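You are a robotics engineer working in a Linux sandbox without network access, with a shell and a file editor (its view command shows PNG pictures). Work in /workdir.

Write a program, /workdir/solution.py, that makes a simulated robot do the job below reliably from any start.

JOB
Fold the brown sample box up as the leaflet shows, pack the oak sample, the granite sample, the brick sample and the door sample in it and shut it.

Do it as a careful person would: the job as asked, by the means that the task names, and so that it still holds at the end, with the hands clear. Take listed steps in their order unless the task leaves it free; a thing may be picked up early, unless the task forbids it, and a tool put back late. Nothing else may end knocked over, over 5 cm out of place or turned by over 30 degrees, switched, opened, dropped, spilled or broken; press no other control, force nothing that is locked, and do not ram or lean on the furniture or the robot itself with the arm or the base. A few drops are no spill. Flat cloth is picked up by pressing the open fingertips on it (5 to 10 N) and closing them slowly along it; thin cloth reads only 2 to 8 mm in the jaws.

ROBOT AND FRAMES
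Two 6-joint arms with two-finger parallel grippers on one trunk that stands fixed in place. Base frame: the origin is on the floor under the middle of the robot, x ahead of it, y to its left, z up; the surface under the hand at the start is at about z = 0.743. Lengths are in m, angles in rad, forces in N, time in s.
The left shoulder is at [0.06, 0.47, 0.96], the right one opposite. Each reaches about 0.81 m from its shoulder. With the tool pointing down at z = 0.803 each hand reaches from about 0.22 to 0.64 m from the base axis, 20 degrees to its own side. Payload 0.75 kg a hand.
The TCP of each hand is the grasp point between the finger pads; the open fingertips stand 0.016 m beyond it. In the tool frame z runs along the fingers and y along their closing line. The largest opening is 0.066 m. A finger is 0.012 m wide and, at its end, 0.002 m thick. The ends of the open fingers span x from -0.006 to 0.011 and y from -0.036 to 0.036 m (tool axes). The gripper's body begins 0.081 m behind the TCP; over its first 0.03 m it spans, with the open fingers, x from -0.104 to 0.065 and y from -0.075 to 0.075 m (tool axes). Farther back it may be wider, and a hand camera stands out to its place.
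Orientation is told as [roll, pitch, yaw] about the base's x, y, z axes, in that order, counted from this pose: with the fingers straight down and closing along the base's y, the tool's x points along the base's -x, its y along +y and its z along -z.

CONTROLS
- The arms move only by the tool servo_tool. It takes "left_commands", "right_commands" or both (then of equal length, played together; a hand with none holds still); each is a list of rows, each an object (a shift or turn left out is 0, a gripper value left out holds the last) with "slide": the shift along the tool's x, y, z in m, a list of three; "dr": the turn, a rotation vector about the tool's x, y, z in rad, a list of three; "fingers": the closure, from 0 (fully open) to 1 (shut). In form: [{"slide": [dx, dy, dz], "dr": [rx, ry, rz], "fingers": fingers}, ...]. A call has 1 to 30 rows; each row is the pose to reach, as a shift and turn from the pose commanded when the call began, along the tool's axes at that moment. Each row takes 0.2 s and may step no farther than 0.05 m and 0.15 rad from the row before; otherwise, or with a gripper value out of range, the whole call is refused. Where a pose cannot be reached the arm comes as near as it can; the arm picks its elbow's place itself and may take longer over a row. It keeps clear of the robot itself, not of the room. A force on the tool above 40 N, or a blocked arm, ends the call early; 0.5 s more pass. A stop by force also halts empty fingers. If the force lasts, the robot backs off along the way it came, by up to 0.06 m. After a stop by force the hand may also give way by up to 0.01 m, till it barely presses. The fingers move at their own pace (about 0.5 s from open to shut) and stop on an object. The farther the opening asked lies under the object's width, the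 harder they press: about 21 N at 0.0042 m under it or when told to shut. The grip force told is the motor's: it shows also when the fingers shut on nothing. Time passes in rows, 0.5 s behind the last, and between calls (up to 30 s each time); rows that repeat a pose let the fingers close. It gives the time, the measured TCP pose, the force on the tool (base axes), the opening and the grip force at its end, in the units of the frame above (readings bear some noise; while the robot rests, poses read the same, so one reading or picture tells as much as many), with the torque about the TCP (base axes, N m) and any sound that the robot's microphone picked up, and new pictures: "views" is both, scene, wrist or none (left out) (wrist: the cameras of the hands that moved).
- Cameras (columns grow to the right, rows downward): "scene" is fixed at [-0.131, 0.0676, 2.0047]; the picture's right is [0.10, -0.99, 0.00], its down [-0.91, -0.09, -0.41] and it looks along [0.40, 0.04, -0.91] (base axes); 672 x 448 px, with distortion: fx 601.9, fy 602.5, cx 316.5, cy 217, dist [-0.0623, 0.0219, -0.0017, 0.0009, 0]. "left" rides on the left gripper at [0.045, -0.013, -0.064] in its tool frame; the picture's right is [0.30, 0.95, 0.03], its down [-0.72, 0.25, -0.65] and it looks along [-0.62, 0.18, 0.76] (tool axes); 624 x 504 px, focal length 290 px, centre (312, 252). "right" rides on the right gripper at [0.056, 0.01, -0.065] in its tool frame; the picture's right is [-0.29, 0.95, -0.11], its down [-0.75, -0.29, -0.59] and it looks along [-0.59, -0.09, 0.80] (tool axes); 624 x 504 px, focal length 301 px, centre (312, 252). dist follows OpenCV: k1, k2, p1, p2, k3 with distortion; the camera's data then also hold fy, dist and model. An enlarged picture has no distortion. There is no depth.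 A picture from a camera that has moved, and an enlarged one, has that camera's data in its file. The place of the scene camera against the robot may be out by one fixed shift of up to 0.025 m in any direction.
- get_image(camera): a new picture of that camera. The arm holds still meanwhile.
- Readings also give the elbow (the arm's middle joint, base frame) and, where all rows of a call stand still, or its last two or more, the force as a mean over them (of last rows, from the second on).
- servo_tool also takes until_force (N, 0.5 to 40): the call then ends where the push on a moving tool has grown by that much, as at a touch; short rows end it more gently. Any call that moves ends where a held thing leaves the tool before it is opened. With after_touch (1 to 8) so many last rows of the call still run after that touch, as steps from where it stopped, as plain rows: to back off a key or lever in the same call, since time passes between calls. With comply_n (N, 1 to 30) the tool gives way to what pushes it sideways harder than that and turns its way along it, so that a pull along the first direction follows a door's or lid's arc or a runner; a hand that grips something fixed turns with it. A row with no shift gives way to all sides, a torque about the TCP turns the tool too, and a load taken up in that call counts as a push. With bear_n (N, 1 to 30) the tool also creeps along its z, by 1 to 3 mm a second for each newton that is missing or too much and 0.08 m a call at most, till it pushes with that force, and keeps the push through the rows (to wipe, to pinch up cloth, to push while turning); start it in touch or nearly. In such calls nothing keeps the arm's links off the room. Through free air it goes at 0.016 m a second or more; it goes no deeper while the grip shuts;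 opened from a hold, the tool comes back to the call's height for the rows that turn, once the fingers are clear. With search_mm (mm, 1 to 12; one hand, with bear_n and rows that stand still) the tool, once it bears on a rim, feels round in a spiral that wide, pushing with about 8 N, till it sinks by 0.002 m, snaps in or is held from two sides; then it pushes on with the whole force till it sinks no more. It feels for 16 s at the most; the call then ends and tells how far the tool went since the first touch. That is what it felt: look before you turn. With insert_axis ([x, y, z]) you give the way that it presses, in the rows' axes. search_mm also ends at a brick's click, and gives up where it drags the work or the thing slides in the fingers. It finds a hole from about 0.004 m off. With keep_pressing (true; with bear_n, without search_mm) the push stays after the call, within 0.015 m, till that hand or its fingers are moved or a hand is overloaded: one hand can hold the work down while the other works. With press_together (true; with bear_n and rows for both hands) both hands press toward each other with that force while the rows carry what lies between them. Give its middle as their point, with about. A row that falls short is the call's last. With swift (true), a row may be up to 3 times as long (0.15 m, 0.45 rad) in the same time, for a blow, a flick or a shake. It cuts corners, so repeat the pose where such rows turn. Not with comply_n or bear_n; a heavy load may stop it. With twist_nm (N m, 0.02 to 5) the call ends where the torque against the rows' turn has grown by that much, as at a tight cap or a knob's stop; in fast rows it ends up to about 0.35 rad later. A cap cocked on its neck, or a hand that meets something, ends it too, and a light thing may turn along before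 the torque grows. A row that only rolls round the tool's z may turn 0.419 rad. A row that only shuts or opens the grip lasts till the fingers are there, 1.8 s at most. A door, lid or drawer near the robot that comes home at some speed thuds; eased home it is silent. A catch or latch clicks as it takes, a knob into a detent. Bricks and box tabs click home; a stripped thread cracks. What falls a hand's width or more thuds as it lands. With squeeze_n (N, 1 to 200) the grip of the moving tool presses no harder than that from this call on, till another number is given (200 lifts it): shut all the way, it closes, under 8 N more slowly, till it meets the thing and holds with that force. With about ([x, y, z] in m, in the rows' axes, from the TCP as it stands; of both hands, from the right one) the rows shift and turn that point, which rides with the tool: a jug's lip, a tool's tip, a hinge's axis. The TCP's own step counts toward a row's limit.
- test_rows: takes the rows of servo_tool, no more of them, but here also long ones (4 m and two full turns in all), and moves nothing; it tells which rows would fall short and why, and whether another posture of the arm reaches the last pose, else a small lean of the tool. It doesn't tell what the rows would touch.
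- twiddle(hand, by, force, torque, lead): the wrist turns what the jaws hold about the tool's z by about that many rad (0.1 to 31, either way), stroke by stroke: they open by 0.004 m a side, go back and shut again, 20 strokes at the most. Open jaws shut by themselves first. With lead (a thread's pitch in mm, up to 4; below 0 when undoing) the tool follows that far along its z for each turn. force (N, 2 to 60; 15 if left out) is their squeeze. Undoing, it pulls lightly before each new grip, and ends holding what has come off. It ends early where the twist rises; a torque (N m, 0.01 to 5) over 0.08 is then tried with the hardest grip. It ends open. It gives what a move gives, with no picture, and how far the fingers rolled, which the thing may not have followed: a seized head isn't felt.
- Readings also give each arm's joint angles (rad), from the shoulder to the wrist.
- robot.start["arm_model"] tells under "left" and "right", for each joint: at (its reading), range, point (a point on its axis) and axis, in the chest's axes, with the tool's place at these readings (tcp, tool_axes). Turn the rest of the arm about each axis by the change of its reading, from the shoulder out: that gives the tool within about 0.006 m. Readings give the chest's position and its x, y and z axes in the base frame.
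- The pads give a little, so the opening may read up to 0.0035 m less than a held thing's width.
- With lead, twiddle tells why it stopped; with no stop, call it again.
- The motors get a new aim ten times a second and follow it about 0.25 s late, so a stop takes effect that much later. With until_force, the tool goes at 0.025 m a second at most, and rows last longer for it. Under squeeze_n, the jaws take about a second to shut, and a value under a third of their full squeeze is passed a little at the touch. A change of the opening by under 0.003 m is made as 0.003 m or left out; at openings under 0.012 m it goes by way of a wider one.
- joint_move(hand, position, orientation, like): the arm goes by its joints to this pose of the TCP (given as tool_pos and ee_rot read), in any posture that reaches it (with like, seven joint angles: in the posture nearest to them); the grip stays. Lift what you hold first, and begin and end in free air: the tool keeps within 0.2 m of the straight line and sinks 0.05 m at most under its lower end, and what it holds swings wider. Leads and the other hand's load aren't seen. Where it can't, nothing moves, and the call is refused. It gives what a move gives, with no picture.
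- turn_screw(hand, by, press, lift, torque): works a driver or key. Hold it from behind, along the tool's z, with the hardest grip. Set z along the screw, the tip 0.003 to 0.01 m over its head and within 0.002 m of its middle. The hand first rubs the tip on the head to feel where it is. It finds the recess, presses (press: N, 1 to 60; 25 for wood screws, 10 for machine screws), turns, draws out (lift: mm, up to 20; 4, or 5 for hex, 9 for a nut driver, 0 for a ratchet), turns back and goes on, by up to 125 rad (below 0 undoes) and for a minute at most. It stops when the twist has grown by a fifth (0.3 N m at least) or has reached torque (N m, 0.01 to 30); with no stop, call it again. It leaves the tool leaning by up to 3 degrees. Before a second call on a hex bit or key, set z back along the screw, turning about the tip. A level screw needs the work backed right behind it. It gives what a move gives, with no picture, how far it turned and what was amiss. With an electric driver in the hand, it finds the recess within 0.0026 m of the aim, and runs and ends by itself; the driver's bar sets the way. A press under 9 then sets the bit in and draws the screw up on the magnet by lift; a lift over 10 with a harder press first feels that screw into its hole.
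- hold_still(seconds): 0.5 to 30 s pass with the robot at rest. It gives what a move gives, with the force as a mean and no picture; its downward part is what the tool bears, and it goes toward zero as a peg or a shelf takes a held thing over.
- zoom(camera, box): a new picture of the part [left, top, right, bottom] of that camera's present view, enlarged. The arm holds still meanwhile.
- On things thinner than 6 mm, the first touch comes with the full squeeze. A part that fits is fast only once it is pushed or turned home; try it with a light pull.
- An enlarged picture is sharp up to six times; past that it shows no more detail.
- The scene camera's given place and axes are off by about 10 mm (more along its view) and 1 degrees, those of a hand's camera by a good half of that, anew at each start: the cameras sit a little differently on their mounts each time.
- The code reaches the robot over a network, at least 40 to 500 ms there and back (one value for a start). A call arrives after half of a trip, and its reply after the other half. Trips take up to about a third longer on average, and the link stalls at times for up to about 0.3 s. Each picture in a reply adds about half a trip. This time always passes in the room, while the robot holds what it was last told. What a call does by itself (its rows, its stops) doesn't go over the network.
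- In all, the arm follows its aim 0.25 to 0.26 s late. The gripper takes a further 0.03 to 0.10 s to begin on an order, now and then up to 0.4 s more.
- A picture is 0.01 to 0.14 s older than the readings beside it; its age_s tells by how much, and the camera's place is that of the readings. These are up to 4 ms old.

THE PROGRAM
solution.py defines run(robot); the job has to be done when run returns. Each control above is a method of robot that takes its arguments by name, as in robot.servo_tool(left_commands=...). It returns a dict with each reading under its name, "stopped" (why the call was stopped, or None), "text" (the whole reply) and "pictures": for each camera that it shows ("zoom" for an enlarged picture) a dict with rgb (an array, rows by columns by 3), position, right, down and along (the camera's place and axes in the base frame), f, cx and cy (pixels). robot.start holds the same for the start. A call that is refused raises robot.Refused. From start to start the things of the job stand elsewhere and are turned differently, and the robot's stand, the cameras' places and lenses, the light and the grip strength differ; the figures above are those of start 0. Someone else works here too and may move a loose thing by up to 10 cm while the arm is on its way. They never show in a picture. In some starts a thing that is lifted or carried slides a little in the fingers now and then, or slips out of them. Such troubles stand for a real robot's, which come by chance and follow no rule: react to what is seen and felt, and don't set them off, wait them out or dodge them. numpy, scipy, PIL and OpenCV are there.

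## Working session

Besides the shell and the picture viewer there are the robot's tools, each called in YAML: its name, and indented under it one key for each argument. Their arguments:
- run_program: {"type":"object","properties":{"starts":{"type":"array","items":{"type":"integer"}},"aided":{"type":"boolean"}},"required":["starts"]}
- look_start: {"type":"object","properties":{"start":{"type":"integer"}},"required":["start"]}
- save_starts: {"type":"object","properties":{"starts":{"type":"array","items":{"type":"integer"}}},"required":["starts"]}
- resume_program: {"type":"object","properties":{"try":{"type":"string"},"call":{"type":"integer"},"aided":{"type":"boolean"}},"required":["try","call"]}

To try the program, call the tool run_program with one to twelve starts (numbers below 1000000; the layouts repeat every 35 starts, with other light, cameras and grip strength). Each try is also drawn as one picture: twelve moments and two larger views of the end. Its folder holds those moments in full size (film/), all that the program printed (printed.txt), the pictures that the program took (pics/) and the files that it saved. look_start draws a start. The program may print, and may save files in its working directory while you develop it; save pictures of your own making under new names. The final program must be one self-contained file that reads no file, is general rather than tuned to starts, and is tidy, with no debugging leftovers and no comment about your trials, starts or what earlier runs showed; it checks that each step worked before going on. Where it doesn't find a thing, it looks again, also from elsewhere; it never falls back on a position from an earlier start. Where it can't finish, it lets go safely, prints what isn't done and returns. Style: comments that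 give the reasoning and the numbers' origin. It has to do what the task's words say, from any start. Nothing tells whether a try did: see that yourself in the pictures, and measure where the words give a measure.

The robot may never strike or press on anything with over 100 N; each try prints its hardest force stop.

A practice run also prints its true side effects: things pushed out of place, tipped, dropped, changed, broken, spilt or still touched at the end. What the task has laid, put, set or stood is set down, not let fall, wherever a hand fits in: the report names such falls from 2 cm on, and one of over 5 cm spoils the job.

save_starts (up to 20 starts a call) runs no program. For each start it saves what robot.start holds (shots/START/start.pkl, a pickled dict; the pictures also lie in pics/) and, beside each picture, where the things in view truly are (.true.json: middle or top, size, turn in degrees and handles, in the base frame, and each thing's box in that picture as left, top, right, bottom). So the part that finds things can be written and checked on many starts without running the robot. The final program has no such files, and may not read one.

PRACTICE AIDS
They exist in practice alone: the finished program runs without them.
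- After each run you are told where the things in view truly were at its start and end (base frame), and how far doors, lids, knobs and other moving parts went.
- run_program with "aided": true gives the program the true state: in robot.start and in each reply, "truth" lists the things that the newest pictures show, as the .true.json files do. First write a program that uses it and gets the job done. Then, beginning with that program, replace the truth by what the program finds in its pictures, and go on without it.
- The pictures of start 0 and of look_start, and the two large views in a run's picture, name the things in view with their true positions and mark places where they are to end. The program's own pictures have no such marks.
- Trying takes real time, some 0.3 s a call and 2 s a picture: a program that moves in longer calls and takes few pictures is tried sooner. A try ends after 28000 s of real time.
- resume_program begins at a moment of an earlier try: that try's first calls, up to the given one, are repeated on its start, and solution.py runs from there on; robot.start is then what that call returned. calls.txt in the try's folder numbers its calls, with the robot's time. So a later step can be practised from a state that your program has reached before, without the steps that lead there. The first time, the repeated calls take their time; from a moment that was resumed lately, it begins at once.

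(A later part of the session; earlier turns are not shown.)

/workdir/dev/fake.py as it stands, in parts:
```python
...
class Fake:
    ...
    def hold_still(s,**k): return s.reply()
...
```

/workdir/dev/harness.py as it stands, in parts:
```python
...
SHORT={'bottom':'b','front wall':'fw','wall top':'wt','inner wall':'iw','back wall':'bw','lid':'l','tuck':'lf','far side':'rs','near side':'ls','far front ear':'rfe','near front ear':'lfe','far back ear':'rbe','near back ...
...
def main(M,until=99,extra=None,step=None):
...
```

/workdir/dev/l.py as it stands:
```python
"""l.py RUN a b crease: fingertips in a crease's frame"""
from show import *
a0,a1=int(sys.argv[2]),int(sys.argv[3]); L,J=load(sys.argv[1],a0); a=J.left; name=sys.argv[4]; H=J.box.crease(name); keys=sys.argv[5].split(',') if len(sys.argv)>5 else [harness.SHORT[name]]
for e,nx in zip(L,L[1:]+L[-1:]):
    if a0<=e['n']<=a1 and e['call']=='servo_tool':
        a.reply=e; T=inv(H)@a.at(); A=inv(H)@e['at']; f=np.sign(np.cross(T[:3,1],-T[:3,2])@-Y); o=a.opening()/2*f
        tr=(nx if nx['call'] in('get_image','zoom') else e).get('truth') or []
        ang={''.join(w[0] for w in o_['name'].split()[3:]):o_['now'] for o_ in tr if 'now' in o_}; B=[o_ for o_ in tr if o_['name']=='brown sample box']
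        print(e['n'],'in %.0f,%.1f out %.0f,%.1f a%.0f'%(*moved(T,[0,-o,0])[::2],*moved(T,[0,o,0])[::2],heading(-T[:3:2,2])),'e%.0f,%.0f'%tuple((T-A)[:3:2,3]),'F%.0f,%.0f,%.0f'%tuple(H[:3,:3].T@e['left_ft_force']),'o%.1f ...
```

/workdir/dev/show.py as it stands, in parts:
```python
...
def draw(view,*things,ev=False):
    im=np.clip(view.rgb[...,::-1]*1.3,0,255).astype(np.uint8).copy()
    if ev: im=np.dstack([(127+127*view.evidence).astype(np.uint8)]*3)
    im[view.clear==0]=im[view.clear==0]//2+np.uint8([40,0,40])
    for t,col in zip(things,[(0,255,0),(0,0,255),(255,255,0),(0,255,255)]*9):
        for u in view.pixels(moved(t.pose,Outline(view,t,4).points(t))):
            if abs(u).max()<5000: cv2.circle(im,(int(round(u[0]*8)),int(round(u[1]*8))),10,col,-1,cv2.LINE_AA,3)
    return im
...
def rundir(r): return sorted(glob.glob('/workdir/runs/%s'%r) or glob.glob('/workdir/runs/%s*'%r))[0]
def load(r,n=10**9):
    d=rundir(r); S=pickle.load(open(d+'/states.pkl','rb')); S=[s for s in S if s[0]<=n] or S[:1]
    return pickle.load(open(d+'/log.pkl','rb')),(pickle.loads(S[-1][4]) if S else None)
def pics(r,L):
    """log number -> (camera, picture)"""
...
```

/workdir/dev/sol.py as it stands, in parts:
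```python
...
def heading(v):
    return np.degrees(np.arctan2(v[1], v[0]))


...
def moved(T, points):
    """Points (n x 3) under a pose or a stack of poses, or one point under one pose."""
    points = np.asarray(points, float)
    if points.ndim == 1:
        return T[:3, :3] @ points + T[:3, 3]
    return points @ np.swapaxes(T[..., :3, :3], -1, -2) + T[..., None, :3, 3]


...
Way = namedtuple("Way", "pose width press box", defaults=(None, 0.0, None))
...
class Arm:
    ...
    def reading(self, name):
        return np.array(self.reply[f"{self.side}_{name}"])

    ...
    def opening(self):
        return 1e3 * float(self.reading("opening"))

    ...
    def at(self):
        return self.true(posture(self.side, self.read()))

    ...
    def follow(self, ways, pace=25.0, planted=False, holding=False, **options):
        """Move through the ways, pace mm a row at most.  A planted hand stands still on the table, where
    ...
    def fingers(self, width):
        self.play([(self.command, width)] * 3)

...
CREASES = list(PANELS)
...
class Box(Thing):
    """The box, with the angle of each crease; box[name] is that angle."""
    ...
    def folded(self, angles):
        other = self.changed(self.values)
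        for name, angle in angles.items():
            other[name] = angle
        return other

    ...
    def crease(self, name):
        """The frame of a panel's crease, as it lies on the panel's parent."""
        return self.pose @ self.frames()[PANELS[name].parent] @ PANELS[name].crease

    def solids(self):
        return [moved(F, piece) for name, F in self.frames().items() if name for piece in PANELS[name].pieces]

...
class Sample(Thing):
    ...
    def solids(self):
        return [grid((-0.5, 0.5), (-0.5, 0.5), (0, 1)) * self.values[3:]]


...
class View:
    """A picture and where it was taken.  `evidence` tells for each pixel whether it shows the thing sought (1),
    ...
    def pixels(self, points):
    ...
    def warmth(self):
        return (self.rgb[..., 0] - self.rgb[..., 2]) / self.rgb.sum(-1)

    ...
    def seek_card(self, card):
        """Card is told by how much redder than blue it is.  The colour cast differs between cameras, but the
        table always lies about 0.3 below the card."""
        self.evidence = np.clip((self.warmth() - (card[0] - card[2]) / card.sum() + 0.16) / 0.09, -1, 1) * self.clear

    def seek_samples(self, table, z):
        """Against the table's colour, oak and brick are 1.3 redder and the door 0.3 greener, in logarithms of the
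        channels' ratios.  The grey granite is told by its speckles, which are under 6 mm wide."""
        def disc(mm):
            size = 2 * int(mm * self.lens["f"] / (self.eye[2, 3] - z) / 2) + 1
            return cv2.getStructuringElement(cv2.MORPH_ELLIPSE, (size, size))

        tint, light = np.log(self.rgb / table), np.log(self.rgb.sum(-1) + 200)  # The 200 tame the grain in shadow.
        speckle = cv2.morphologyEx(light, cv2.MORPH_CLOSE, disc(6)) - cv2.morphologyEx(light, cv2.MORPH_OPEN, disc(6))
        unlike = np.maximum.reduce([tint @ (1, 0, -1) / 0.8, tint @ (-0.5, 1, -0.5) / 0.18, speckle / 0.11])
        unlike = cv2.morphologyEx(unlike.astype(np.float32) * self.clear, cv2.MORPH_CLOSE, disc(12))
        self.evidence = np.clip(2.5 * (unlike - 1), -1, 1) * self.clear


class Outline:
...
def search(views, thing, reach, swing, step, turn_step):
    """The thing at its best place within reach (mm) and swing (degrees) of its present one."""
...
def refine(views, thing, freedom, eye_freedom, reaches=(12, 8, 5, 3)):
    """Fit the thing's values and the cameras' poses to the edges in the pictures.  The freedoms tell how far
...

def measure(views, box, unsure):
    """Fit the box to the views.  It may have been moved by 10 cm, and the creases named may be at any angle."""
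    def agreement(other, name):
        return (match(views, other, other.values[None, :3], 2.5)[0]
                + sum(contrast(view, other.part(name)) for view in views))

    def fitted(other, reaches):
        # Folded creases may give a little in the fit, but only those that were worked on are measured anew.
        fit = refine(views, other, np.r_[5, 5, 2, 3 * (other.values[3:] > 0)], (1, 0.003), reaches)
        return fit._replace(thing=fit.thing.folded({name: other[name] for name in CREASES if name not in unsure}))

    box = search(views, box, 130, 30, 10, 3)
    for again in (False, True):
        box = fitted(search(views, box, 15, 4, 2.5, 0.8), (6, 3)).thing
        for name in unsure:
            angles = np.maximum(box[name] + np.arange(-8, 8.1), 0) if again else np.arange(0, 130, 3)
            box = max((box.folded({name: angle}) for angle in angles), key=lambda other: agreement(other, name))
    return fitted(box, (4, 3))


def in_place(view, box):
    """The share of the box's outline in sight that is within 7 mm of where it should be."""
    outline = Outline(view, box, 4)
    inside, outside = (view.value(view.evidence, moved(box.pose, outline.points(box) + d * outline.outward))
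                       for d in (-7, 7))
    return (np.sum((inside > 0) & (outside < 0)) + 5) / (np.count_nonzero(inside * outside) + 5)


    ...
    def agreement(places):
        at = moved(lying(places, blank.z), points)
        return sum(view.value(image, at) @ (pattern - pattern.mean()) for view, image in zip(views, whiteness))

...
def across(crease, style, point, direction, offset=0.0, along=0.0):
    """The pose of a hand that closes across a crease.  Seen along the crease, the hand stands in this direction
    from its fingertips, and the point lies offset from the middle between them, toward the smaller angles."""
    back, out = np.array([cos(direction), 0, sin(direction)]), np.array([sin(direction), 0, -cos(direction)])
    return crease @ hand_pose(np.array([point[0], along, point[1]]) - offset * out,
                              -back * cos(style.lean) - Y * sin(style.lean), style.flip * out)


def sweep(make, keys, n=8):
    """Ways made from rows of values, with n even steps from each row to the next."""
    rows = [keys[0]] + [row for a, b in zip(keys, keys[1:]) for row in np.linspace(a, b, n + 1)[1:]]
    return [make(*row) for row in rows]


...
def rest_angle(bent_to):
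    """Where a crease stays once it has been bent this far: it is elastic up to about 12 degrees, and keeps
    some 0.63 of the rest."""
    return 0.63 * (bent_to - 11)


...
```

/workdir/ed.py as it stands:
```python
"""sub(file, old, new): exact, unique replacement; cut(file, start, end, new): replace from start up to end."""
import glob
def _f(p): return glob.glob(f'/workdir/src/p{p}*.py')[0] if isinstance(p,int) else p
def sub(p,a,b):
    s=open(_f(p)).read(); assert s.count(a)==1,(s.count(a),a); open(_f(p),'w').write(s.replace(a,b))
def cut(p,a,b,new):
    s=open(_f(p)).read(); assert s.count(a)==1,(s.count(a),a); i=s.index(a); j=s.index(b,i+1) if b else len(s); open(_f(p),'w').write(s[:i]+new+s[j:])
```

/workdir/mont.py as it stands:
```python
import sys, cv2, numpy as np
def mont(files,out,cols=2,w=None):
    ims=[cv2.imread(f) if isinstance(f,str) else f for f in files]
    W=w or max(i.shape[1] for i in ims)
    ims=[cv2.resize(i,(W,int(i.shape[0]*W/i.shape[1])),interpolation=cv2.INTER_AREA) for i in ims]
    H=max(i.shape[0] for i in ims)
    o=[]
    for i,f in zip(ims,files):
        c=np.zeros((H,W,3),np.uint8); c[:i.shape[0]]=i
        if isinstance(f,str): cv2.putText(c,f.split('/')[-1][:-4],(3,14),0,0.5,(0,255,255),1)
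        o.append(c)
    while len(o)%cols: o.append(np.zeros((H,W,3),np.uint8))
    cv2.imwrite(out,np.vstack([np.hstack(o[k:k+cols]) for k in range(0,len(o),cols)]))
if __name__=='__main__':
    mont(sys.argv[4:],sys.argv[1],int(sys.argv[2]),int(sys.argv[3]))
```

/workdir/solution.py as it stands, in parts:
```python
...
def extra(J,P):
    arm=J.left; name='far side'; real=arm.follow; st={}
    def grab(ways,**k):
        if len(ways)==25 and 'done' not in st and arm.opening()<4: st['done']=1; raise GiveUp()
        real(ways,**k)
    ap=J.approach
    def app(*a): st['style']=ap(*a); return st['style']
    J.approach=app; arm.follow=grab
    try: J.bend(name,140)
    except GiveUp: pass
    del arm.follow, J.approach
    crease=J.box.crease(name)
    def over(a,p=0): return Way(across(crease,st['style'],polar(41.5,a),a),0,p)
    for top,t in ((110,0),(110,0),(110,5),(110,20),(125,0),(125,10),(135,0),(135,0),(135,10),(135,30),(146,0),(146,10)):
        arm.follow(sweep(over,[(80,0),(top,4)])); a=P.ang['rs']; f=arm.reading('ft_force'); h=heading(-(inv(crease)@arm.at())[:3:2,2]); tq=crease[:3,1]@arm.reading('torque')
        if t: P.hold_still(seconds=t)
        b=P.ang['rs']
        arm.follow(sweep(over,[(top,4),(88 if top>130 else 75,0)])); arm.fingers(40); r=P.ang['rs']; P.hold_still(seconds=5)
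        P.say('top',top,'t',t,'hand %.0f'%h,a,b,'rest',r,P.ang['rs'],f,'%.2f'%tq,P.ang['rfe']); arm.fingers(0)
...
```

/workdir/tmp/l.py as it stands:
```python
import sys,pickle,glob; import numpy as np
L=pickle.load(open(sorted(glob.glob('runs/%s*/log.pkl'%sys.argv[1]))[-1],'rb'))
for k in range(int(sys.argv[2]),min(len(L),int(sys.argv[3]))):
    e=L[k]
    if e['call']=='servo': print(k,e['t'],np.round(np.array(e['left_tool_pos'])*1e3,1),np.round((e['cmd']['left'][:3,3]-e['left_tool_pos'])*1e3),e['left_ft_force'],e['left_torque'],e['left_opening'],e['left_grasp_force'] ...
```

```bash
cd /workdir && ./lg 064; cat > dev/m.py <<'E'
"""m.py RUN n [n...]: redo a measurement offline and draw it"""
from show import *
def meas(r):
    L,J=load(r); PP=pics(r,L); out=[]
    for m in pickle.load(open(rundir(r)+'/meas.pkl','rb')):
        def views(m=m):
            V=[]
            for lens,eye,clear in m['views']:
                v=View(dict(lens,rgb=cv2.imread(PP[lens['id'][0]][2])[...,::-1]),eye); v.clear=np.unpackbits(clear)[:504*624].reshape(504,624).astype(np.float32); v.seek_card(J.left.card_colour); V.append(v)
            return V
        m['V']=views; m['true']=Box(np.r_[m['out'][:3],[m['ang'].get(harness.SHORT[n],0) for n in CREASES]],m['box'][1]); out.append(m)
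    return out
if __name__=='__main__':
    ims=[]
    for a in sys.argv[1:]:
        r,n=a.split(':'); m=[m for m in meas(r) if m['n']==int(n)][0]; V=m['V']()
        f=measure(V,Box(*m['box']),*m['args']); print(f.thing.values,f.points,f.share,'\n',m['true'].values)
        for v in V[:2]: ims+=[draw(v,f.thing)]
        ims+=[draw(V[1],f.thing,ev=True)]
    cv2.imwrite('/workdir/tmp/m.png',np.vstack([np.hstack(ims[k:k+3]) for k in range(0,len(ims),3)]))
E
./py dev/m.py 063_start11:505 063_start7:317
```

```text
== 064_start11
131 287s  bend far side 140
131 287s   choose [388. 145.   1.] 0 1 lee 22
147 335s  top 110 t 0 hand 109 75.0 75.0 rest 57.2 57.2 [ 4.5 -3.  -2.6] 0.12 -1.2
152 348s  top 110 t 0 hand 109 58.4 58.4 rest 53.8 53.8 [ 4.6 -3.7 -1.9] 0.09 -1.2
158 367s  top 110 t 5 hand 109 58.4 58.4 rest 56.7 56.7 [ 4.5 -4.1 -2.8] 0.05 -1.2
164 401s  top 110 t 20 hand 109 58.4 58.4 rest 55.9 55.9 [ 4.5 -3.8 -2.7] 0.08 -1.2
169 418s  top 125 t 0 hand 124 58.4 58.4 rest 56.3 56.3 [ 2.4 -3.1 -2.1] 0.03 -1.2
175 445s  top 125 t 10 hand 124 58.4 58.4 rest 58.4 58.4 [ 1.5 -3.1 -2.3] -0.03 -1.2
180 461s  top 135 t 0 hand 134 58.4 58.4 rest 58.4 58.4 [ 1.2 -1.2  1.5] 0.06 -1.2
185 479s  top 135 t 0 hand 134 58.4 58.4 rest 58.4 58.4 [ 0.4 -0.8  0.2] 0.05 -1.2
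191 506s  top 135 t 10 hand 134 58.4 58.4 rest 58.4 58.4 [ 1.3 -0.9  1.1] 0.07 -1.2
197 554s  top 135 t 30 hand 134 58.4 58.4 rest 58.4 58.4 [ 0.6 -0.6  1.4] 0.06 -1.2
202 570s  top 146 t 0 hand 145 58.4 58.4 rest 58.4 58.4 [ 0.5 -0.1  1.6] 0.08 -1.2
208 598s  top 146 t 10 hand 145 58.4 58.4 rest 58.4 58.4 [ 0.4 -1.2  0.6] 0.06 -1.2
209 599s  DONE 388 145 0.6 (d-16,8,-0 t0) rs=81/58
209 599s  real 152s cpu 2s
[426.2 217.9  15.3   0.    0.    0.    0.    0.    0.    0.   84.    0.    0.    0.   77.    0.    0.    0. ] 522 0.5392561983471075 
 [426.2 217.9  15.3   0.    0.   -0.    0.   -0.    0.    0.   82.5  -1.8  -4.    0.4  82.5  -2.1  -2.2   0.1]
[447.9 378.8   0.2   0.    0.    0.    0.    0.    0.    0.   81.9 101.1   0.    0.   84.9  77.    0.    0. ] 333 0.6235955056179775 
 [447.9 378.8   0.2   0.    0.8   0.1   0.   -0.2   0.1   0.   94.3  94.   -3.    0.7  85.6  74.1  -8.1   0. ]
```

View /workdir/tmp/m.png

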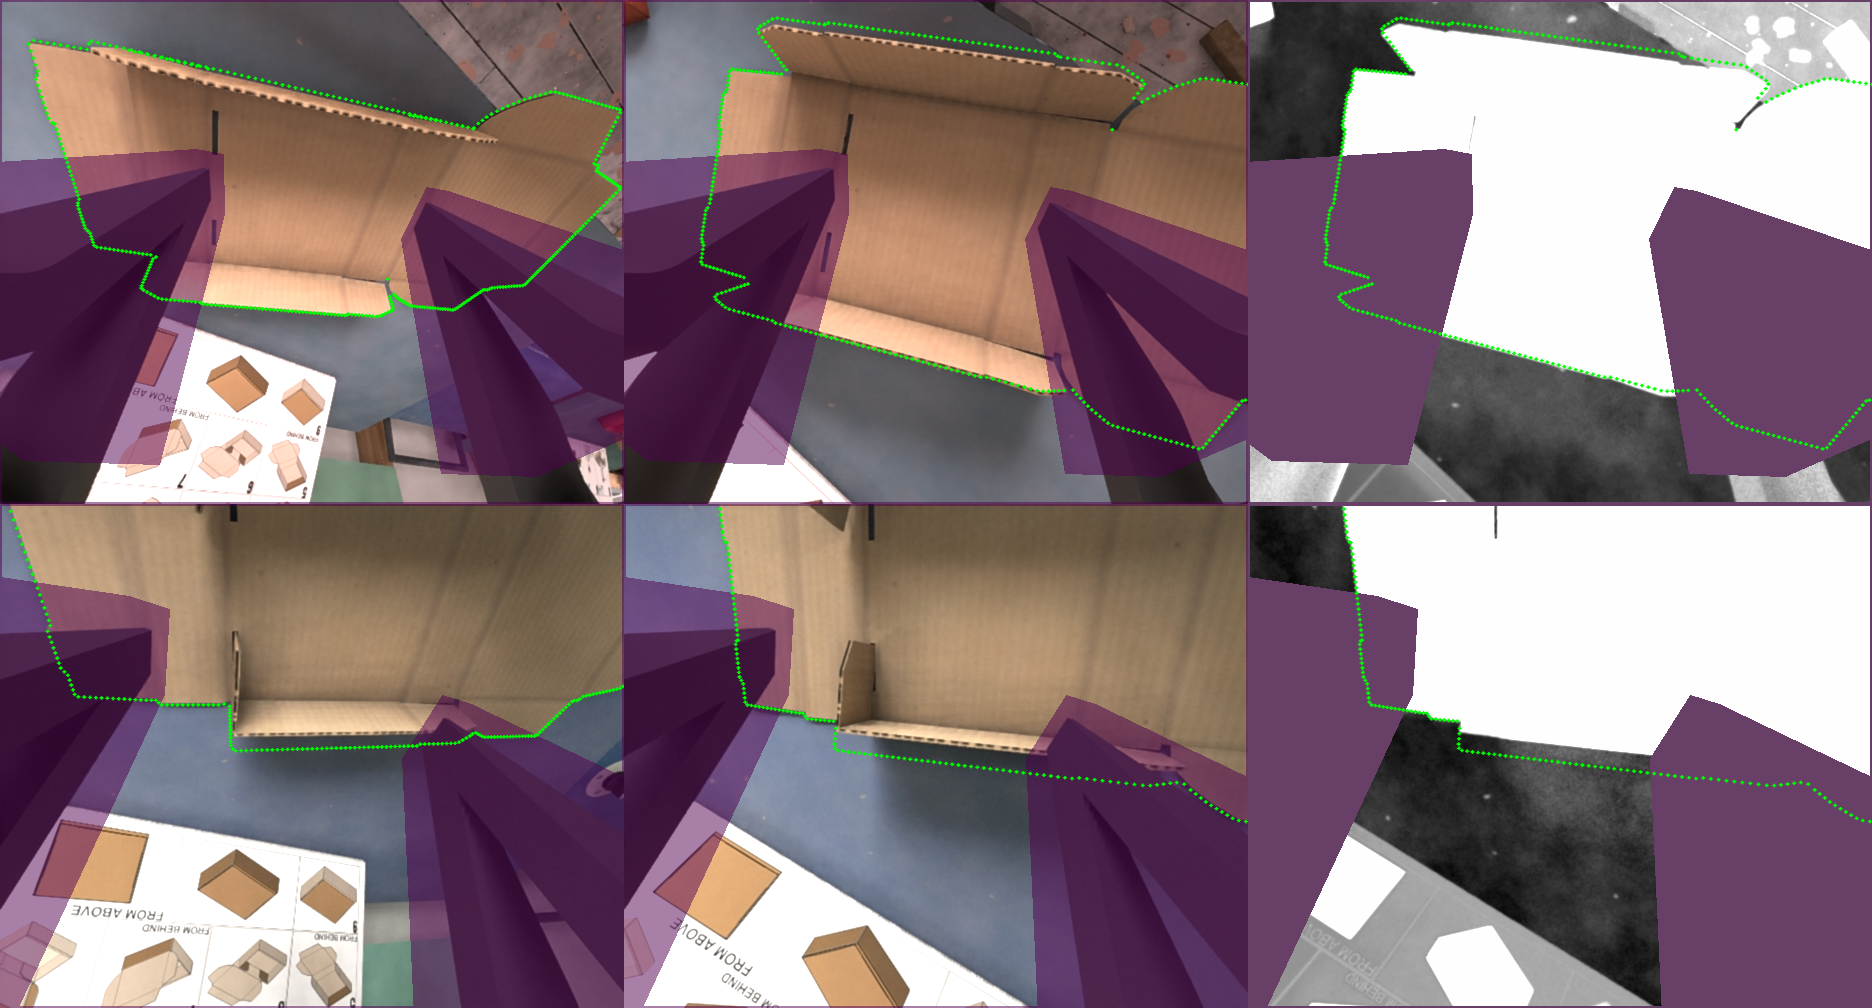

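```bash
cd /workdir && ./py dev/l.py 064_start11 138 150 "far side"
```

```text
138 in 3,43.2 out 7,43.2 a90 e5,2 F7,-5,-0 o4.3 g33 68 B-107,-4,0 t0
139 in 1,44.1 out 5,44.1 a90 e3,3 F6,-3,2 o4.1 g33 71 B-107,-4,0 t0
140 in 1,44.2 out 5,44.2 a90 e3,3 F6,-3,1 o4.1 g33 71 B-107,-4,0 t0
141 in -24,39.5 out -22,40.7 a124 e-26,-1 F-1,-2,2 o2.0 g33 126 B-88,-9,0 t0
142 in 5,48.3 out 6,48.2 a87 e3,7 F-3,3,5 o1.7 g33 88 B-89,-6,0 t0
143 in -14,76.2 out 20,73.9 a86 e-2,-1 F0,-1,-3 o33.9 g0 75 B-89,-6,0 t0
144 in -18,33.5 out -18,33.5 a109 e-4,-5 F4,-3,-3 o0.0 g26 75 B-89,-6,0 t0
145 in 9,39.9 out 9,39.9 a75 e-2,-0 F-8,5,-0 o0.0 g26 73 B-89,-6,0 t0
146 in -11,45.7 out 28,35.2 a75 e-2,0 F-8,4,1 o40.0 g0 57 B-84,-8,0 t0
148 in 9,38.7 out 9,38.7 a75 e-2,-1 F4,-3,1 o0.0 g26 58 B-84,-8,0 t0
149 in -18,32.1 out -18,32.1 a109 e-4,-7 F5,-4,-2 o0.0 g25 58 B-84,-8,0 t0
150 in 11,38.2 out 11,38.2 a75 e-0,-2 F-7,5,1 o0.0 g25 58 B-84,-8,0 t0
```

```bash
cd /workdir && python3 - <<'E'
from ed import *
sub('solution.py',"arm.opening()<4","arm.opening()<9")
sub('solution.py',"    for top,t in ((110,0),","    arm.follow([Way(across(crease,st['style'],(-10,41.5),90),0)]*3); arm.fingers(14); arm.follow([Way(across(crease,st['style'],(-5,40),90),14)]*3); arm.fingers(0)\n    for top,t in ((110,0),")
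E
```

```text
(no output)
```

resume_program:
  try: "063_start11"
  call: 131
  aided: true

```text
start 11: the program ran to its end; ended at 590 s after 77 calls; force stops 0; side effects: none; picture: runs/065_start11/film.png
truly, at the start (base frame, m): brown sample box middle [0.407, 0.134, 0.733], turned 0.0 degrees; oak sample middle [0.626, -0.083, 0.742], turned 39.0 degrees; brown sample box inside top [0.407, 0.135, 0.734], turned 0.0 degrees; granite sample middle [0.425, -0.229, 0.742], turned -29.0 degrees; brick sample middle [0.386, -0.139, 0.741], turned -52.0 degrees; door sample middle [0.524, -0.229, 0.74], turned -112.0 degrees; brown sample box back wall middle [0.406, 0.243, 0.733], turned to -0.0 degrees (shut 90.0, open 0.0); brown sample box left side middle [0.282, 0.133, 0.733], turned to 0.0 degrees (shut 90.0, open 0.0); brown sample box left back ear middle [0.282, 0.241, 0.733], turned to 0.0 degrees (shut 90.0, open 0.0); brown sample box front wall middle [0.407, 0.024, 0.733], turned to -0.0 degrees (shut 90.0, open 0.0); brown sample box right side middle [0.531, 0.134, 0.733], turned to 0.0 degrees (shut 90.0, open 0.0); brown sample box right back ear middle [0.53, 0.241, 0.733], turned to 0.0 degrees (shut 90.0, open 0.0); brown sample box wall top middle [0.407, -0.007, 0.733], turned to -0.0 degrees (shut 90.0, open 0.0); brown sample box left front ear middle [0.283, 0.026, 0.733], turned to -0.0 degrees (shut 90.0, open 0.0); brown sample box lid middle [0.406, 0.347, 0.733], turned to 0.0 degrees (shut 90.0, open 0.0); brown sample box right front ear middle [0.531, 0.026, 0.733], turned to -0.0 degrees (shut 90.0, open 0.0)
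truly, at the end (base frame, m): brown sample box middle [0.257, 0.165, 0.733], turned -9.0 degrees; oak sample middle [0.626, -0.083, 0.742], turned 39.0 degrees; brown sample box inside top [0.258, 0.167, 0.734], turned -9.0 degrees; granite sample middle [0.425, -0.229, 0.742], turned -29.0 degrees; brick sample middle [0.386, -0.139, 0.741], turned -52.0 degrees; door sample middle [0.524, -0.229, 0.74], turned -112.0 degrees; brown sample box right side middle [0.374, 0.147, 0.749], turned to 37.5 degrees (shut 90.0, open 0.0); brown sample box right back ear middle [0.391, 0.253, 0.749], turned to -0.0 degrees (shut 90.0, open 0.0); brown sample box right front ear middle [0.358, 0.04, 0.749], turned to -0.0 degrees (shut 90.0, open 0.0); brown sample box right lid wing middle [0.403, 0.361, 0.733], turned to 0.0 degrees (shut 90.0, open 0.0); brown sample box back wall middle [0.274, 0.273, 0.733], turned to -0.0 degrees (shut 90.0, open 0.0); brown sample box front wall middle [0.24, 0.057, 0.733], turned to 0.0 degrees (shut 90.0, open 0.0); brown sample box wall top middle [0.236, 0.026, 0.733], turned to -0.0 degrees (shut 90.0, open 0.0); leaflet middle [0.785, 0.219, 0.864], turned -104.0 degrees; brown sample box inner wall middle [0.231, -0.004, 0.733], turned to -0.0 degrees (shut 90.0, open 0.0); brown sample box lid middle [0.291, 0.376, 0.733], turned to 0.0 degrees (shut 90.0, open 0.0)
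truly, parts that move: brown sample box back wall turns from 90 (shut) to 0 (open) degrees: -0 at the start, -0.2 to 0.1 on the way, -0 at the end; brown sample box left side turns from 90 (shut) to 0 (open) degrees: 0 at the start, 0 to 0.1 on the way, 0.1 at the end; brown sample box left back ear turns from 90 (shut) to 0 (open) degrees: 0 at the start, 0 to 0 on the way, 0 at the end; brown sample box front wall turns from 90 (shut) to 0 (open) degrees: -0 at the start, -0 to 0.4 on the way, 0 at the end; brown sample box right side turns from 90 (shut) to 0 (open) degrees: 0 at the start, 0 to 89.4 on the way, 37.5 at the end; brown sample box right back ear turns from 90 (shut) to 0 (open) degrees: 0 at the start, 0 to 0 on the way, -0 at the end; brown sample box wall top turns from 90 (shut) to 0 (open) degrees: -0 at the start, -0 to -0 on the way, -0 at the end; brown sample box left front ear turns from 90 (shut) to 0 (open) degrees: -0 at the start, -0 to -0 on the way, 0 at the end
```

```bash
cd /workdir && ./lg 065; ./py dev/l.py 065_start11 134 146 "far side"
```

```text
== 065_start11
131 287s  bend far side 140
131 287s   choose [388. 145.   1.] 0 1 lee 22
146 326s  top 110 t 0 hand 109 41.5 41.5 rest 41.2 41.2 [ 5.2 -4.8 -1.6] 0.06 -0.0
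151 339s  top 110 t 0 hand 109 41.2 41.2 rest 40.9 40.9 [ 4.7 -3.9 -2.5] 0.12 -0.0
157 358s  top 110 t 5 hand 109 40.9 40.9 rest 40.4 40.4 [ 4.7 -3.5 -2.8] 0.07 -0.0
163 392s  top 110 t 20 hand 109 40.4 40.4 rest 40.4 40.4 [ 4.9 -4.4 -3.5] 0.07 -0.0
168 409s  top 125 t 0 hand 124 35.5 35.5 rest 37.8 37.8 [ 3.  -2.3 -1.3] 0.02 -0.0
174 436s  top 125 t 10 hand 124 37.0 37.8 rest 37.8 37.8 [ 1.4 -2.7 -2.9] 0.04 -0.0
179 453s  top 135 t 0 hand 134 29.8 29.8 rest 37.8 37.8 [ 1.2 -0.6  2.2] 0.08 -0.0
184 470s  top 135 t 0 hand 134 35.8 35.8 rest 37.8 37.8 [ 1.1 -0.2  2.5] 0.10 -0.0
190 497s  top 135 t 10 hand 134 37.8 37.8 rest 37.8 37.8 [ 0.9 -0.5  0.8] 0.12 -0.0
196 545s  top 135 t 30 hand 134 37.6 37.6 rest 37.8 37.8 [ 1.2 -0.7  1.1] 0.11 -0.0
201 562s  top 146 t 0 hand 145 24.1 24.1 rest 37.5 37.5 [ 1.7 -0.3  3. ] 0.15 -0.0
207 589s  top 146 t 10 hand 145 26.7 26.6 rest 37.5 37.5 [ 1.7 -0.6  2.4] 0.13 -0.0
208 590s  DONE 388 145 0.6 (d131,-20,10 t0) rs=81/38
208 590s  real 155s cpu 2s
135 in 5,28.6 out 57,28.6 a90 e-1,-0 F1,-1,2 o51.9 g0 19 B-94,-5,0 t0
136 in 3,41.6 out 5,41.6 a90 e4,0 F7,-5,-2 o2.0 g33 89 B-90,-9,0 t0
137 in 1,41.9 out 3,41.9 a90 e2,0 F7,-4,-1 o2.0 g33 89 B-92,-8,0 t0
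138 in 0,41.9 out 2,41.9 a90 e1,0 F8,-5,-1 o2.0 g33 89 B-93,-8,0 t0
139 in -9,41.9 out -8,41.9 a90 e2,0 F8,-5,-1 o1.7 g33 89 B-102,-8,0 t0
140 in -17,40.3 out -3,40.3 a90 e0,-1 F6,-5,-3 o13.9 g0 51 B-132,-4,0 t0
141 in -12,39.3 out 2,39.2 a90 e-0,-1 F-6,4,0 o13.9 g0 49 B-132,-4,0 t0
142 in -4,39.6 out -4,39.6 a90 e1,-0 F-3,2,0 o0.0 g26 43 B-138,-5,0 t0
143 in -17,34.3 out -17,34.3 a109 e-2,-5 F5,-5,-2 o0.0 g25 42 B-154,-3,0 t0
144 in 9,40.0 out 9,40.0 a75 e-2,-0 F-8,6,1 o0.0 g26 41 B-156,-3,0 t0
145 in -11,45.6 out 28,35.1 a75 e-2,0 F-4,2,2 o40.0 g0 41 B-156,-3,0 t0
```

```bash
cd /workdir && python3 - <<'E'
from ed import *
cut('solution.py',"    arm.follow([Way(across(crease,st['style'],(-10",None,'''    for top,t in ((120,0),(120,0),(120,20),(132,0),(132,20),(139,0),(139,0),(139,20),(146,0),(146,20)):
        arm.follow(sweep(over,[(85,0),(top,4)])); a=P.ang['rs']; f=arm.reading('ft_force'); h=heading(-(inv(crease)@arm.at())[:3:2,2]); tq=crease[:3,1]@arm.reading('torque')
        if t: P.hold_still(seconds=t)
        b=P.ang['rs']; e=rest_angle(top)+6
        arm.follow(sweep(over,[(top,4),(e,0)])); c=P.ang['rs']; arm.fingers(14); r=P.ang['rs']; arm.fingers(30); P.hold_still(seconds=5)
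        P.say('top',top,'t',t,'hand %.0f'%h,a,b,'rest',c,r,P.ang['rs'],f,'%.2f'%tq,P.ang['rfe']); arm.fingers(0)
        if arm.opening()<1: break
run=harness.main(sol,until=0,extra=extra)
''')
E
```

```text
(no output)
```

resume_program:
  try: "063_start11"
  call: 131
  aided: true

```text
start 11: the program ran to its end; ended at 566 s after 71 calls; force stops 0; side effects: sample box right side is still touched; picture: runs/066_start11/film.png
truly, at the start (base frame, m): brown sample box middle [0.407, 0.134, 0.733], turned 0.0 degrees; oak sample middle [0.626, -0.083, 0.742], turned 39.0 degrees; brown sample box inside top [0.407, 0.135, 0.734], turned 0.0 degrees; granite sample middle [0.425, -0.229, 0.742], turned -29.0 degrees; brick sample middle [0.386, -0.139, 0.741], turned -52.0 degrees; door sample middle [0.524, -0.229, 0.74], turned -112.0 degrees; brown sample box back wall middle [0.406, 0.243, 0.733], turned to -0.0 degrees (shut 90.0, open 0.0); brown sample box left side middle [0.282, 0.133, 0.733], turned to 0.0 degrees (shut 90.0, open 0.0); brown sample box left back ear middle [0.282, 0.241, 0.733], turned to 0.0 degrees (shut 90.0, open 0.0); brown sample box front wall middle [0.407, 0.024, 0.733], turned to -0.0 degrees (shut 90.0, open 0.0); brown sample box right side middle [0.531, 0.134, 0.733], turned to 0.0 degrees (shut 90.0, open 0.0); brown sample box right back ear middle [0.53, 0.241, 0.733], turned to 0.0 degrees (shut 90.0, open 0.0); brown sample box wall top middle [0.407, -0.007, 0.733], turned to -0.0 degrees (shut 90.0, open 0.0); brown sample box left front ear middle [0.283, 0.026, 0.733], turned to -0.0 degrees (shut 90.0, open 0.0); brown sample box lid middle [0.406, 0.347, 0.733], turned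 to 0.0 degrees (shut 90.0, open 0.0); brown sample box right front ear middle [0.531, 0.026, 0.733], turned to -0.0 degrees (shut 90.0, open 0.0)
truly, at the end (base frame, m): brown sample box middle [0.392, 0.143, 0.733], turned 0.0 degrees; oak sample middle [0.626, -0.083, 0.742], turned 39.0 degrees; brown sample box inside top [0.392, 0.144, 0.734], turned 0.0 degrees; granite sample middle [0.425, -0.229, 0.742], turned -29.0 degrees; brick sample middle [0.386, -0.139, 0.741], turned -52.0 degrees; door sample middle [0.524, -0.229, 0.74], turned -112.0 degrees; brown sample box right side middle [0.488, 0.143, 0.76], turned to 90.6 degrees (shut 90.0, open 0.0); brown sample box right front ear middle [0.493, 0.036, 0.76], turned to -9.4 degrees (shut 90.0, open 0.0); brown sample box right back ear middle [0.492, 0.251, 0.76], turned to -9.6 degrees (shut 90.0, open 0.0); brown sample box front wall middle [0.392, 0.033, 0.733], turned to 0.5 degrees (shut 90.0, open 0.0); brown sample box back wall middle [0.391, 0.252, 0.733], turned to -0.1 degrees (shut 90.0, open 0.0); brown sample box wall top middle [0.393, 0.002, 0.733], turned to 0.0 degrees (shut 90.0, open 0.0); brown sample box inner wall middle [0.393, -0.028, 0.733], turned to -0.0 degrees (shut 90.0, open 0.0); brown sample box left side middle [0.267, 0.142, 0.733], turned to 0.5 degrees (shut 90.0, open 0.0); brown sample box right lid wing middle [0.503, 0.36, 0.733], turned to 0.1 degrees (shut 90.0, open 0.0); brown sample box lid middle [0.39, 0.356, 0.733], turned to 0.1 degrees (shut 90.0, open 0.0)
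truly, parts that move: brown sample box back wall turns from 90 (shut) to 0 (open) degrees: -0 at the start, -0.7 to 0.3 on the way, -0.1 at the end; brown sample box left side turns from 90 (shut) to 0 (open) degrees: 0 at the start, 0 to 0.7 on the way, 0.5 at the end; brown sample box left back ear turns from 90 (shut) to 0 (open) degrees: 0 at the start, 0 to 0.2 on the way, 0.2 at the end; brown sample box front wall turns from 90 (shut) to 0 (open) degrees: -0 at the start, -0 to 0.7 on the way, 0.5 at the end; brown sample box right side turns from 90 (shut) to 0 (open) degrees: 0 at the start, 0 to 145.4 on the way, 90.6 at the end; brown sample box right back ear turns from 90 (shut) to 0 (open) degrees: 0 at the start, -21.6 to 0 on the way, -9.6 at the end; brown sample box wall top turns from 90 (shut) to 0 (open) degrees: -0 at the start, -0 to -0 on the way, 0 at the end; brown sample box left front ear turns from 90 (shut) to 0 (open) degrees: -0 at the start, -0 to 0.5 on the way, 0.4 at the end
```

```bash
cd /workdir && ./lg 066
```

```text
== 066_start11
131 287s  bend far side 140
131 287s   choose [388. 145.   1.] 0 1 lee 22
143 322s  top 120 t 0 hand 120 119.9 119.9 rest 75.0 66.4 61.1 [ 2.8 -4.6  1.8] 0.04 0.0
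149 339s  top 120 t 0 hand 120 119.5 119.5 rest 75.3 68.8 64.4 [ 0.3 -3.4  4.8] 0.12 0.0
156 376s  top 120 t 20 hand 120 119.5 120.1 rest 74.7 70.9 70.9 [-0.4 -3.2  5. ] 0.07 -0.0
162 394s  top 132 t 0 hand 132 131.9 131.9 rest 81.4 76.9 74.1 [-1.7  1.2  7.2] 0.02 -0.2
169 433s  top 132 t 20 hand 132 132.8 133.2 rest 82.8 79.2 79.2 [-0.7 -1.1  7.9] -0.06 -0.2
175 451s  top 139 t 0 hand 139 138.2 138.2 rest 87.2 81.8 80.5 [-1.8 -0.7  9.7] 0.15 -1.1
181 469s  top 139 t 0 hand 139 138.4 138.4 rest 87.3 81.9 81.1 [-0.4 -0.5 10.4] 0.12 -1.1
188 508s  top 139 t 20 hand 139 138.3 139.3 rest 86.8 83.1 83.1 [-0.9 -0.2  9.5] 0.22 -1.1
194 526s  top 146 t 0 hand 146 140.7 140.7 rest 91.9 87.1 83.6 [-1.   0.5 13.1] 0.29 -1.1
201 565s  top 146 t 20 hand 146 140.7 145.4 rest 91.3 86.8 86.8 [ 0.3 -0.4 12. ] 0.32 -9.5
202 566s  DONE 388 145 0.6 (d-4,2,1 t0) rs=81/91 rfe=0/-9 rbe=0/-10
202 566s  real 238s cpu 2s
```

```bash
cd /workdir && cat > tmp/col.py <<'E'
from m import *
m=[m for m in meas('063_start11') if m['n']==505][0]; V=m['V']()
def c(v,x,y):
    p=v.rgb[y-3:y+4,x-3:x+4].mean((0,1)); return '%.2f/%.3f'%((p[0]-p[2])/p.sum(),(p[1]-p[0]/2-p[2]/2)/p.sum())
v=V[0]; print('card',[c(v,*p) for p in ((80,100),(150,130),(300,200),(300,290),(560,130),(250,100))],'floor',[c(v,*p) for p in ((450,50),(560,50),(500,80),(465,35))],'table',[c(v,*p) for p in ((300,50),(330,330))],'paper',c(v,300,400))
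for r in ('063_start11','063_start14','063_start7','063_start1'):
    J=load(r)[1]; p=J.left.card_colour; t=J.left.table_colour; w=[]
    for m in meas(r)[:12:2]:
        for v in m['V']():
            k=np.zeros((504,624),np.uint8)
            for s in m['true'].solids():
                P=moved(m['true'].pose,s)
                if ((P-v.eye[:3,3])@v.eye[:3,2]).min()>20: cv2.fillConvexPoly(k,cv2.convexHull(v.pixels(P).astype(np.int32)),1)
            k=cv2.erode(k*(v.clear>0).astype(np.uint8),np.ones((15,15))); w.append(v.warmth()[k>0]-(p[0]-p[2])/p.sum())
    print(r,'%.2f %.2f'%((p[0]-p[2])/p.sum(),(t[0]-t[2])/t.sum()),(100*np.percentile(np.concatenate(w),[.3,1,5,50,95,99])))
E
./py tmp/col.py
```

```text
card ['0.18/-0.018', '0.19/-0.023', '0.20/-0.023', '0.16/-0.018', '0.20/-0.020', '0.20/-0.021'] floor ['0.06/-0.026', '0.07/-0.029', '0.06/-0.025', '0.06/-0.026'] table ['-0.00/-0.018', '-0.02/-0.012'] paper 0.22/-0.018
063_start11 0.18 -0.04 [-18.   -4.4  -1.6   0.3   2.    3. ]
063_start14 0.14 -0.09 [-13.   -1.8  -1.2  -0.2   1.1   3.2]
063_start7 0.14 -0.08 [-10.3  -2.5  -1.8  -0.4   1.9   3. ]
063_start1 0.15 -0.13 [-6.5 -2.1 -1.4 -0.4  1.   1.5]
```

```bash
cd /workdir && python3 - <<'E'
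from ed import *
cut(4,'        """Card is told by','    def seek_samples','''        """Card is told by how much redder than blue it is.  In light and shade that stays within 0.03 of its
        usual value, while floor, paper and table lie 0.12 to 0.3 below it."""
        self.evidence = np.clip((self.warmth() - (card[0] - card[2]) / card.sum() + 0.08) / 0.05, -1, 1) * self.clear

''')
cut(5,"    def fitted(other, reaches):","def in_place",'''    def fitted(other, reaches):
        # Any folded crease may have given a little, but a new angle is taken only if it shows to 1 degree.
        fit = refine(views, other, np.r_[5, 5, 2, 6 * (other.values[3:] > 3)], (1, 0.003), reaches)
        unclear = np.diag(inv(fit.information))[3:len(other.values)] > 1
        fit.thing.values[3:][unclear] = other.values[3:][unclear]
        return fit

    box = search(views, box, 130, swing, 10, 3)
    for again in (False, True):
        box = fitted(search(views, box, 15, 4, 2.5, 0.8), (20, 10, 4)).thing
        for name in unsure:
            angles = np.maximum(box[name] + np.arange(-8, 8.1), 0) if again else np.arange(0, 130, 3)
            box = max((box.folded({name: angle}) for angle in angles), key=lambda other: agreement(other, name))
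    return fitted(box, (4, 3))


''')
sub(5,"def measure(views, box, unsure):","def measure(views, box, unsure, swing=30):")
E
cat > dev/me.py <<'E'
"""me.py RUN...: redo all measurements offline"""
from m import *
from multiprocessing import Pool
def one(r):
    o=[r]; prev=None
    for m in meas(r):
        if prev is not None and abs(prev['true'].values[3:]-m['true'].values[3:]).max()<1: continue
        prev=m; t=time.time(); f=measure(m['V'](),Box(*m['box']),*m['args']); T=m['truth']['brown sample box']
        d=f.thing.values[:3]-[*np.array(T['centre'][:2])*1e3,T['yaw']]
        o.append('%d %.2f d%.0f,%.0f,%.0f '%(m['n'],f.share,*d)+' '.join('%s%s=%.0f/%.0f'%(harness.SHORT[n],'*'*(n in m['args'][0]),f.thing[n],m['true'][n]) for n in CREASES if abs(f.thing[n]-max(m['true'][n],0))>2.5))
    return ' | '.join(o)+' %.1fs'%(time.time()-t)
if __name__=='__main__':
    cv2.setNumThreads(1)
    for o in Pool(2).imap(one,sys.argv[1:]): print(o)
E
OMP_NUM_THREADS=1 ./py dev/me.py 063_start11 063_start14 063_start7 063_start1
```

```text
063_start11 | 98 0.99 d-3,7,1  | 131 0.98 d-3,6,1 rs*=16/19 | 145 0.99 d-4,6,-0  | 186 0.95 d-4,6,1  | 199 0.99 d-3,7,0  | 218 0.94 d-3,6,1  | 247 0.99 d-3,7,0  | 309 0.93 d-3,7,0  | 335 0.91 d-3,8,0  | 352 0.84 d-3,8,-0  | 368 0.81 d-3,9,-0  | 390 0.78 d-4,10,0  | 402 0.82 d-3,8,-0  | 425 0.80 d-4,8,-0  | 436 0.82 d-4,9,0  | 452 0.80 d-3,8,-0  | 463 0.82 d-3,8,-0  | 485 0.79 d-4,9,0  | 501 0.79 d-4,7,0  0.8s
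063_start14 | 103 0.99 d-10,2,0  | 142 0.94 d-10,1,-0  | 175 1.00 d-11,1,0  | 196 0.83 d-11,1,0  | 209 0.88 d-9,-0,0 rs=87/84 | 238 0.88 d-10,-0,-1 rs=87/84 | 263 0.81 d-10,-1,-0  | 284 0.73 d-10,-1,-0  | 304 0.86 d-10,0,0 rfe*=98/94 | 324 0.80 d-10,1,0 rfe=107/94 | 340 0.85 d-9,0,-0 rfe=107/94 lfe=97/94 | 367 0.84 d-9,-0,-1 rfe=107/78 lfe=97/79 | 412 0.23 d-29,-80,-0 fw=90/51 wt=90/17 iw=90/19 rs=87/76 rfe=107/76 ls=85/76 lfe=97/76 0.8s
063_start7 | 111 0.98 d-4,0,0  | 132 1.00 d-4,-0,1  | 150 0.92 d-3,0,1  | 199 0.88 d-3,2,1  | 219 0.92 d-3,3,1  | 241 0.72 d-3,3,1  | 272 0.86 d-3,2,0  | 293 0.92 d-4,3,-1  | 313 0.94 d-4,1,0 rfe=101/94 | 338 0.82 d-1,-3,-0 fw*=36/45 rs=86/82 rfe=101/79 lfe=77/82 | 386 0.88 d-1,1,0 wt=90/77 iw=90/102 rfe=101/90 ls=85/89 lfe=86/90 | 407 0.00 d-225,185,-97 wt=90/77 iw=90/102 rs=82/91 rfe=101/90 rbe*=5/32 ls=85/89 lfe=77/90 1.4s
063_start1 | 79 0.97 d-3,-4,-0  | 110 0.96 d-2,-3,-1 rs*=2/5 | 148 0.98 d-2,-3,-0 rs*=14/17 | 161 0.99 d-3,-4,-1  | 195 0.90 d-3,-4,-1  | 208 0.82 d-2,-4,-1  1.3s
```

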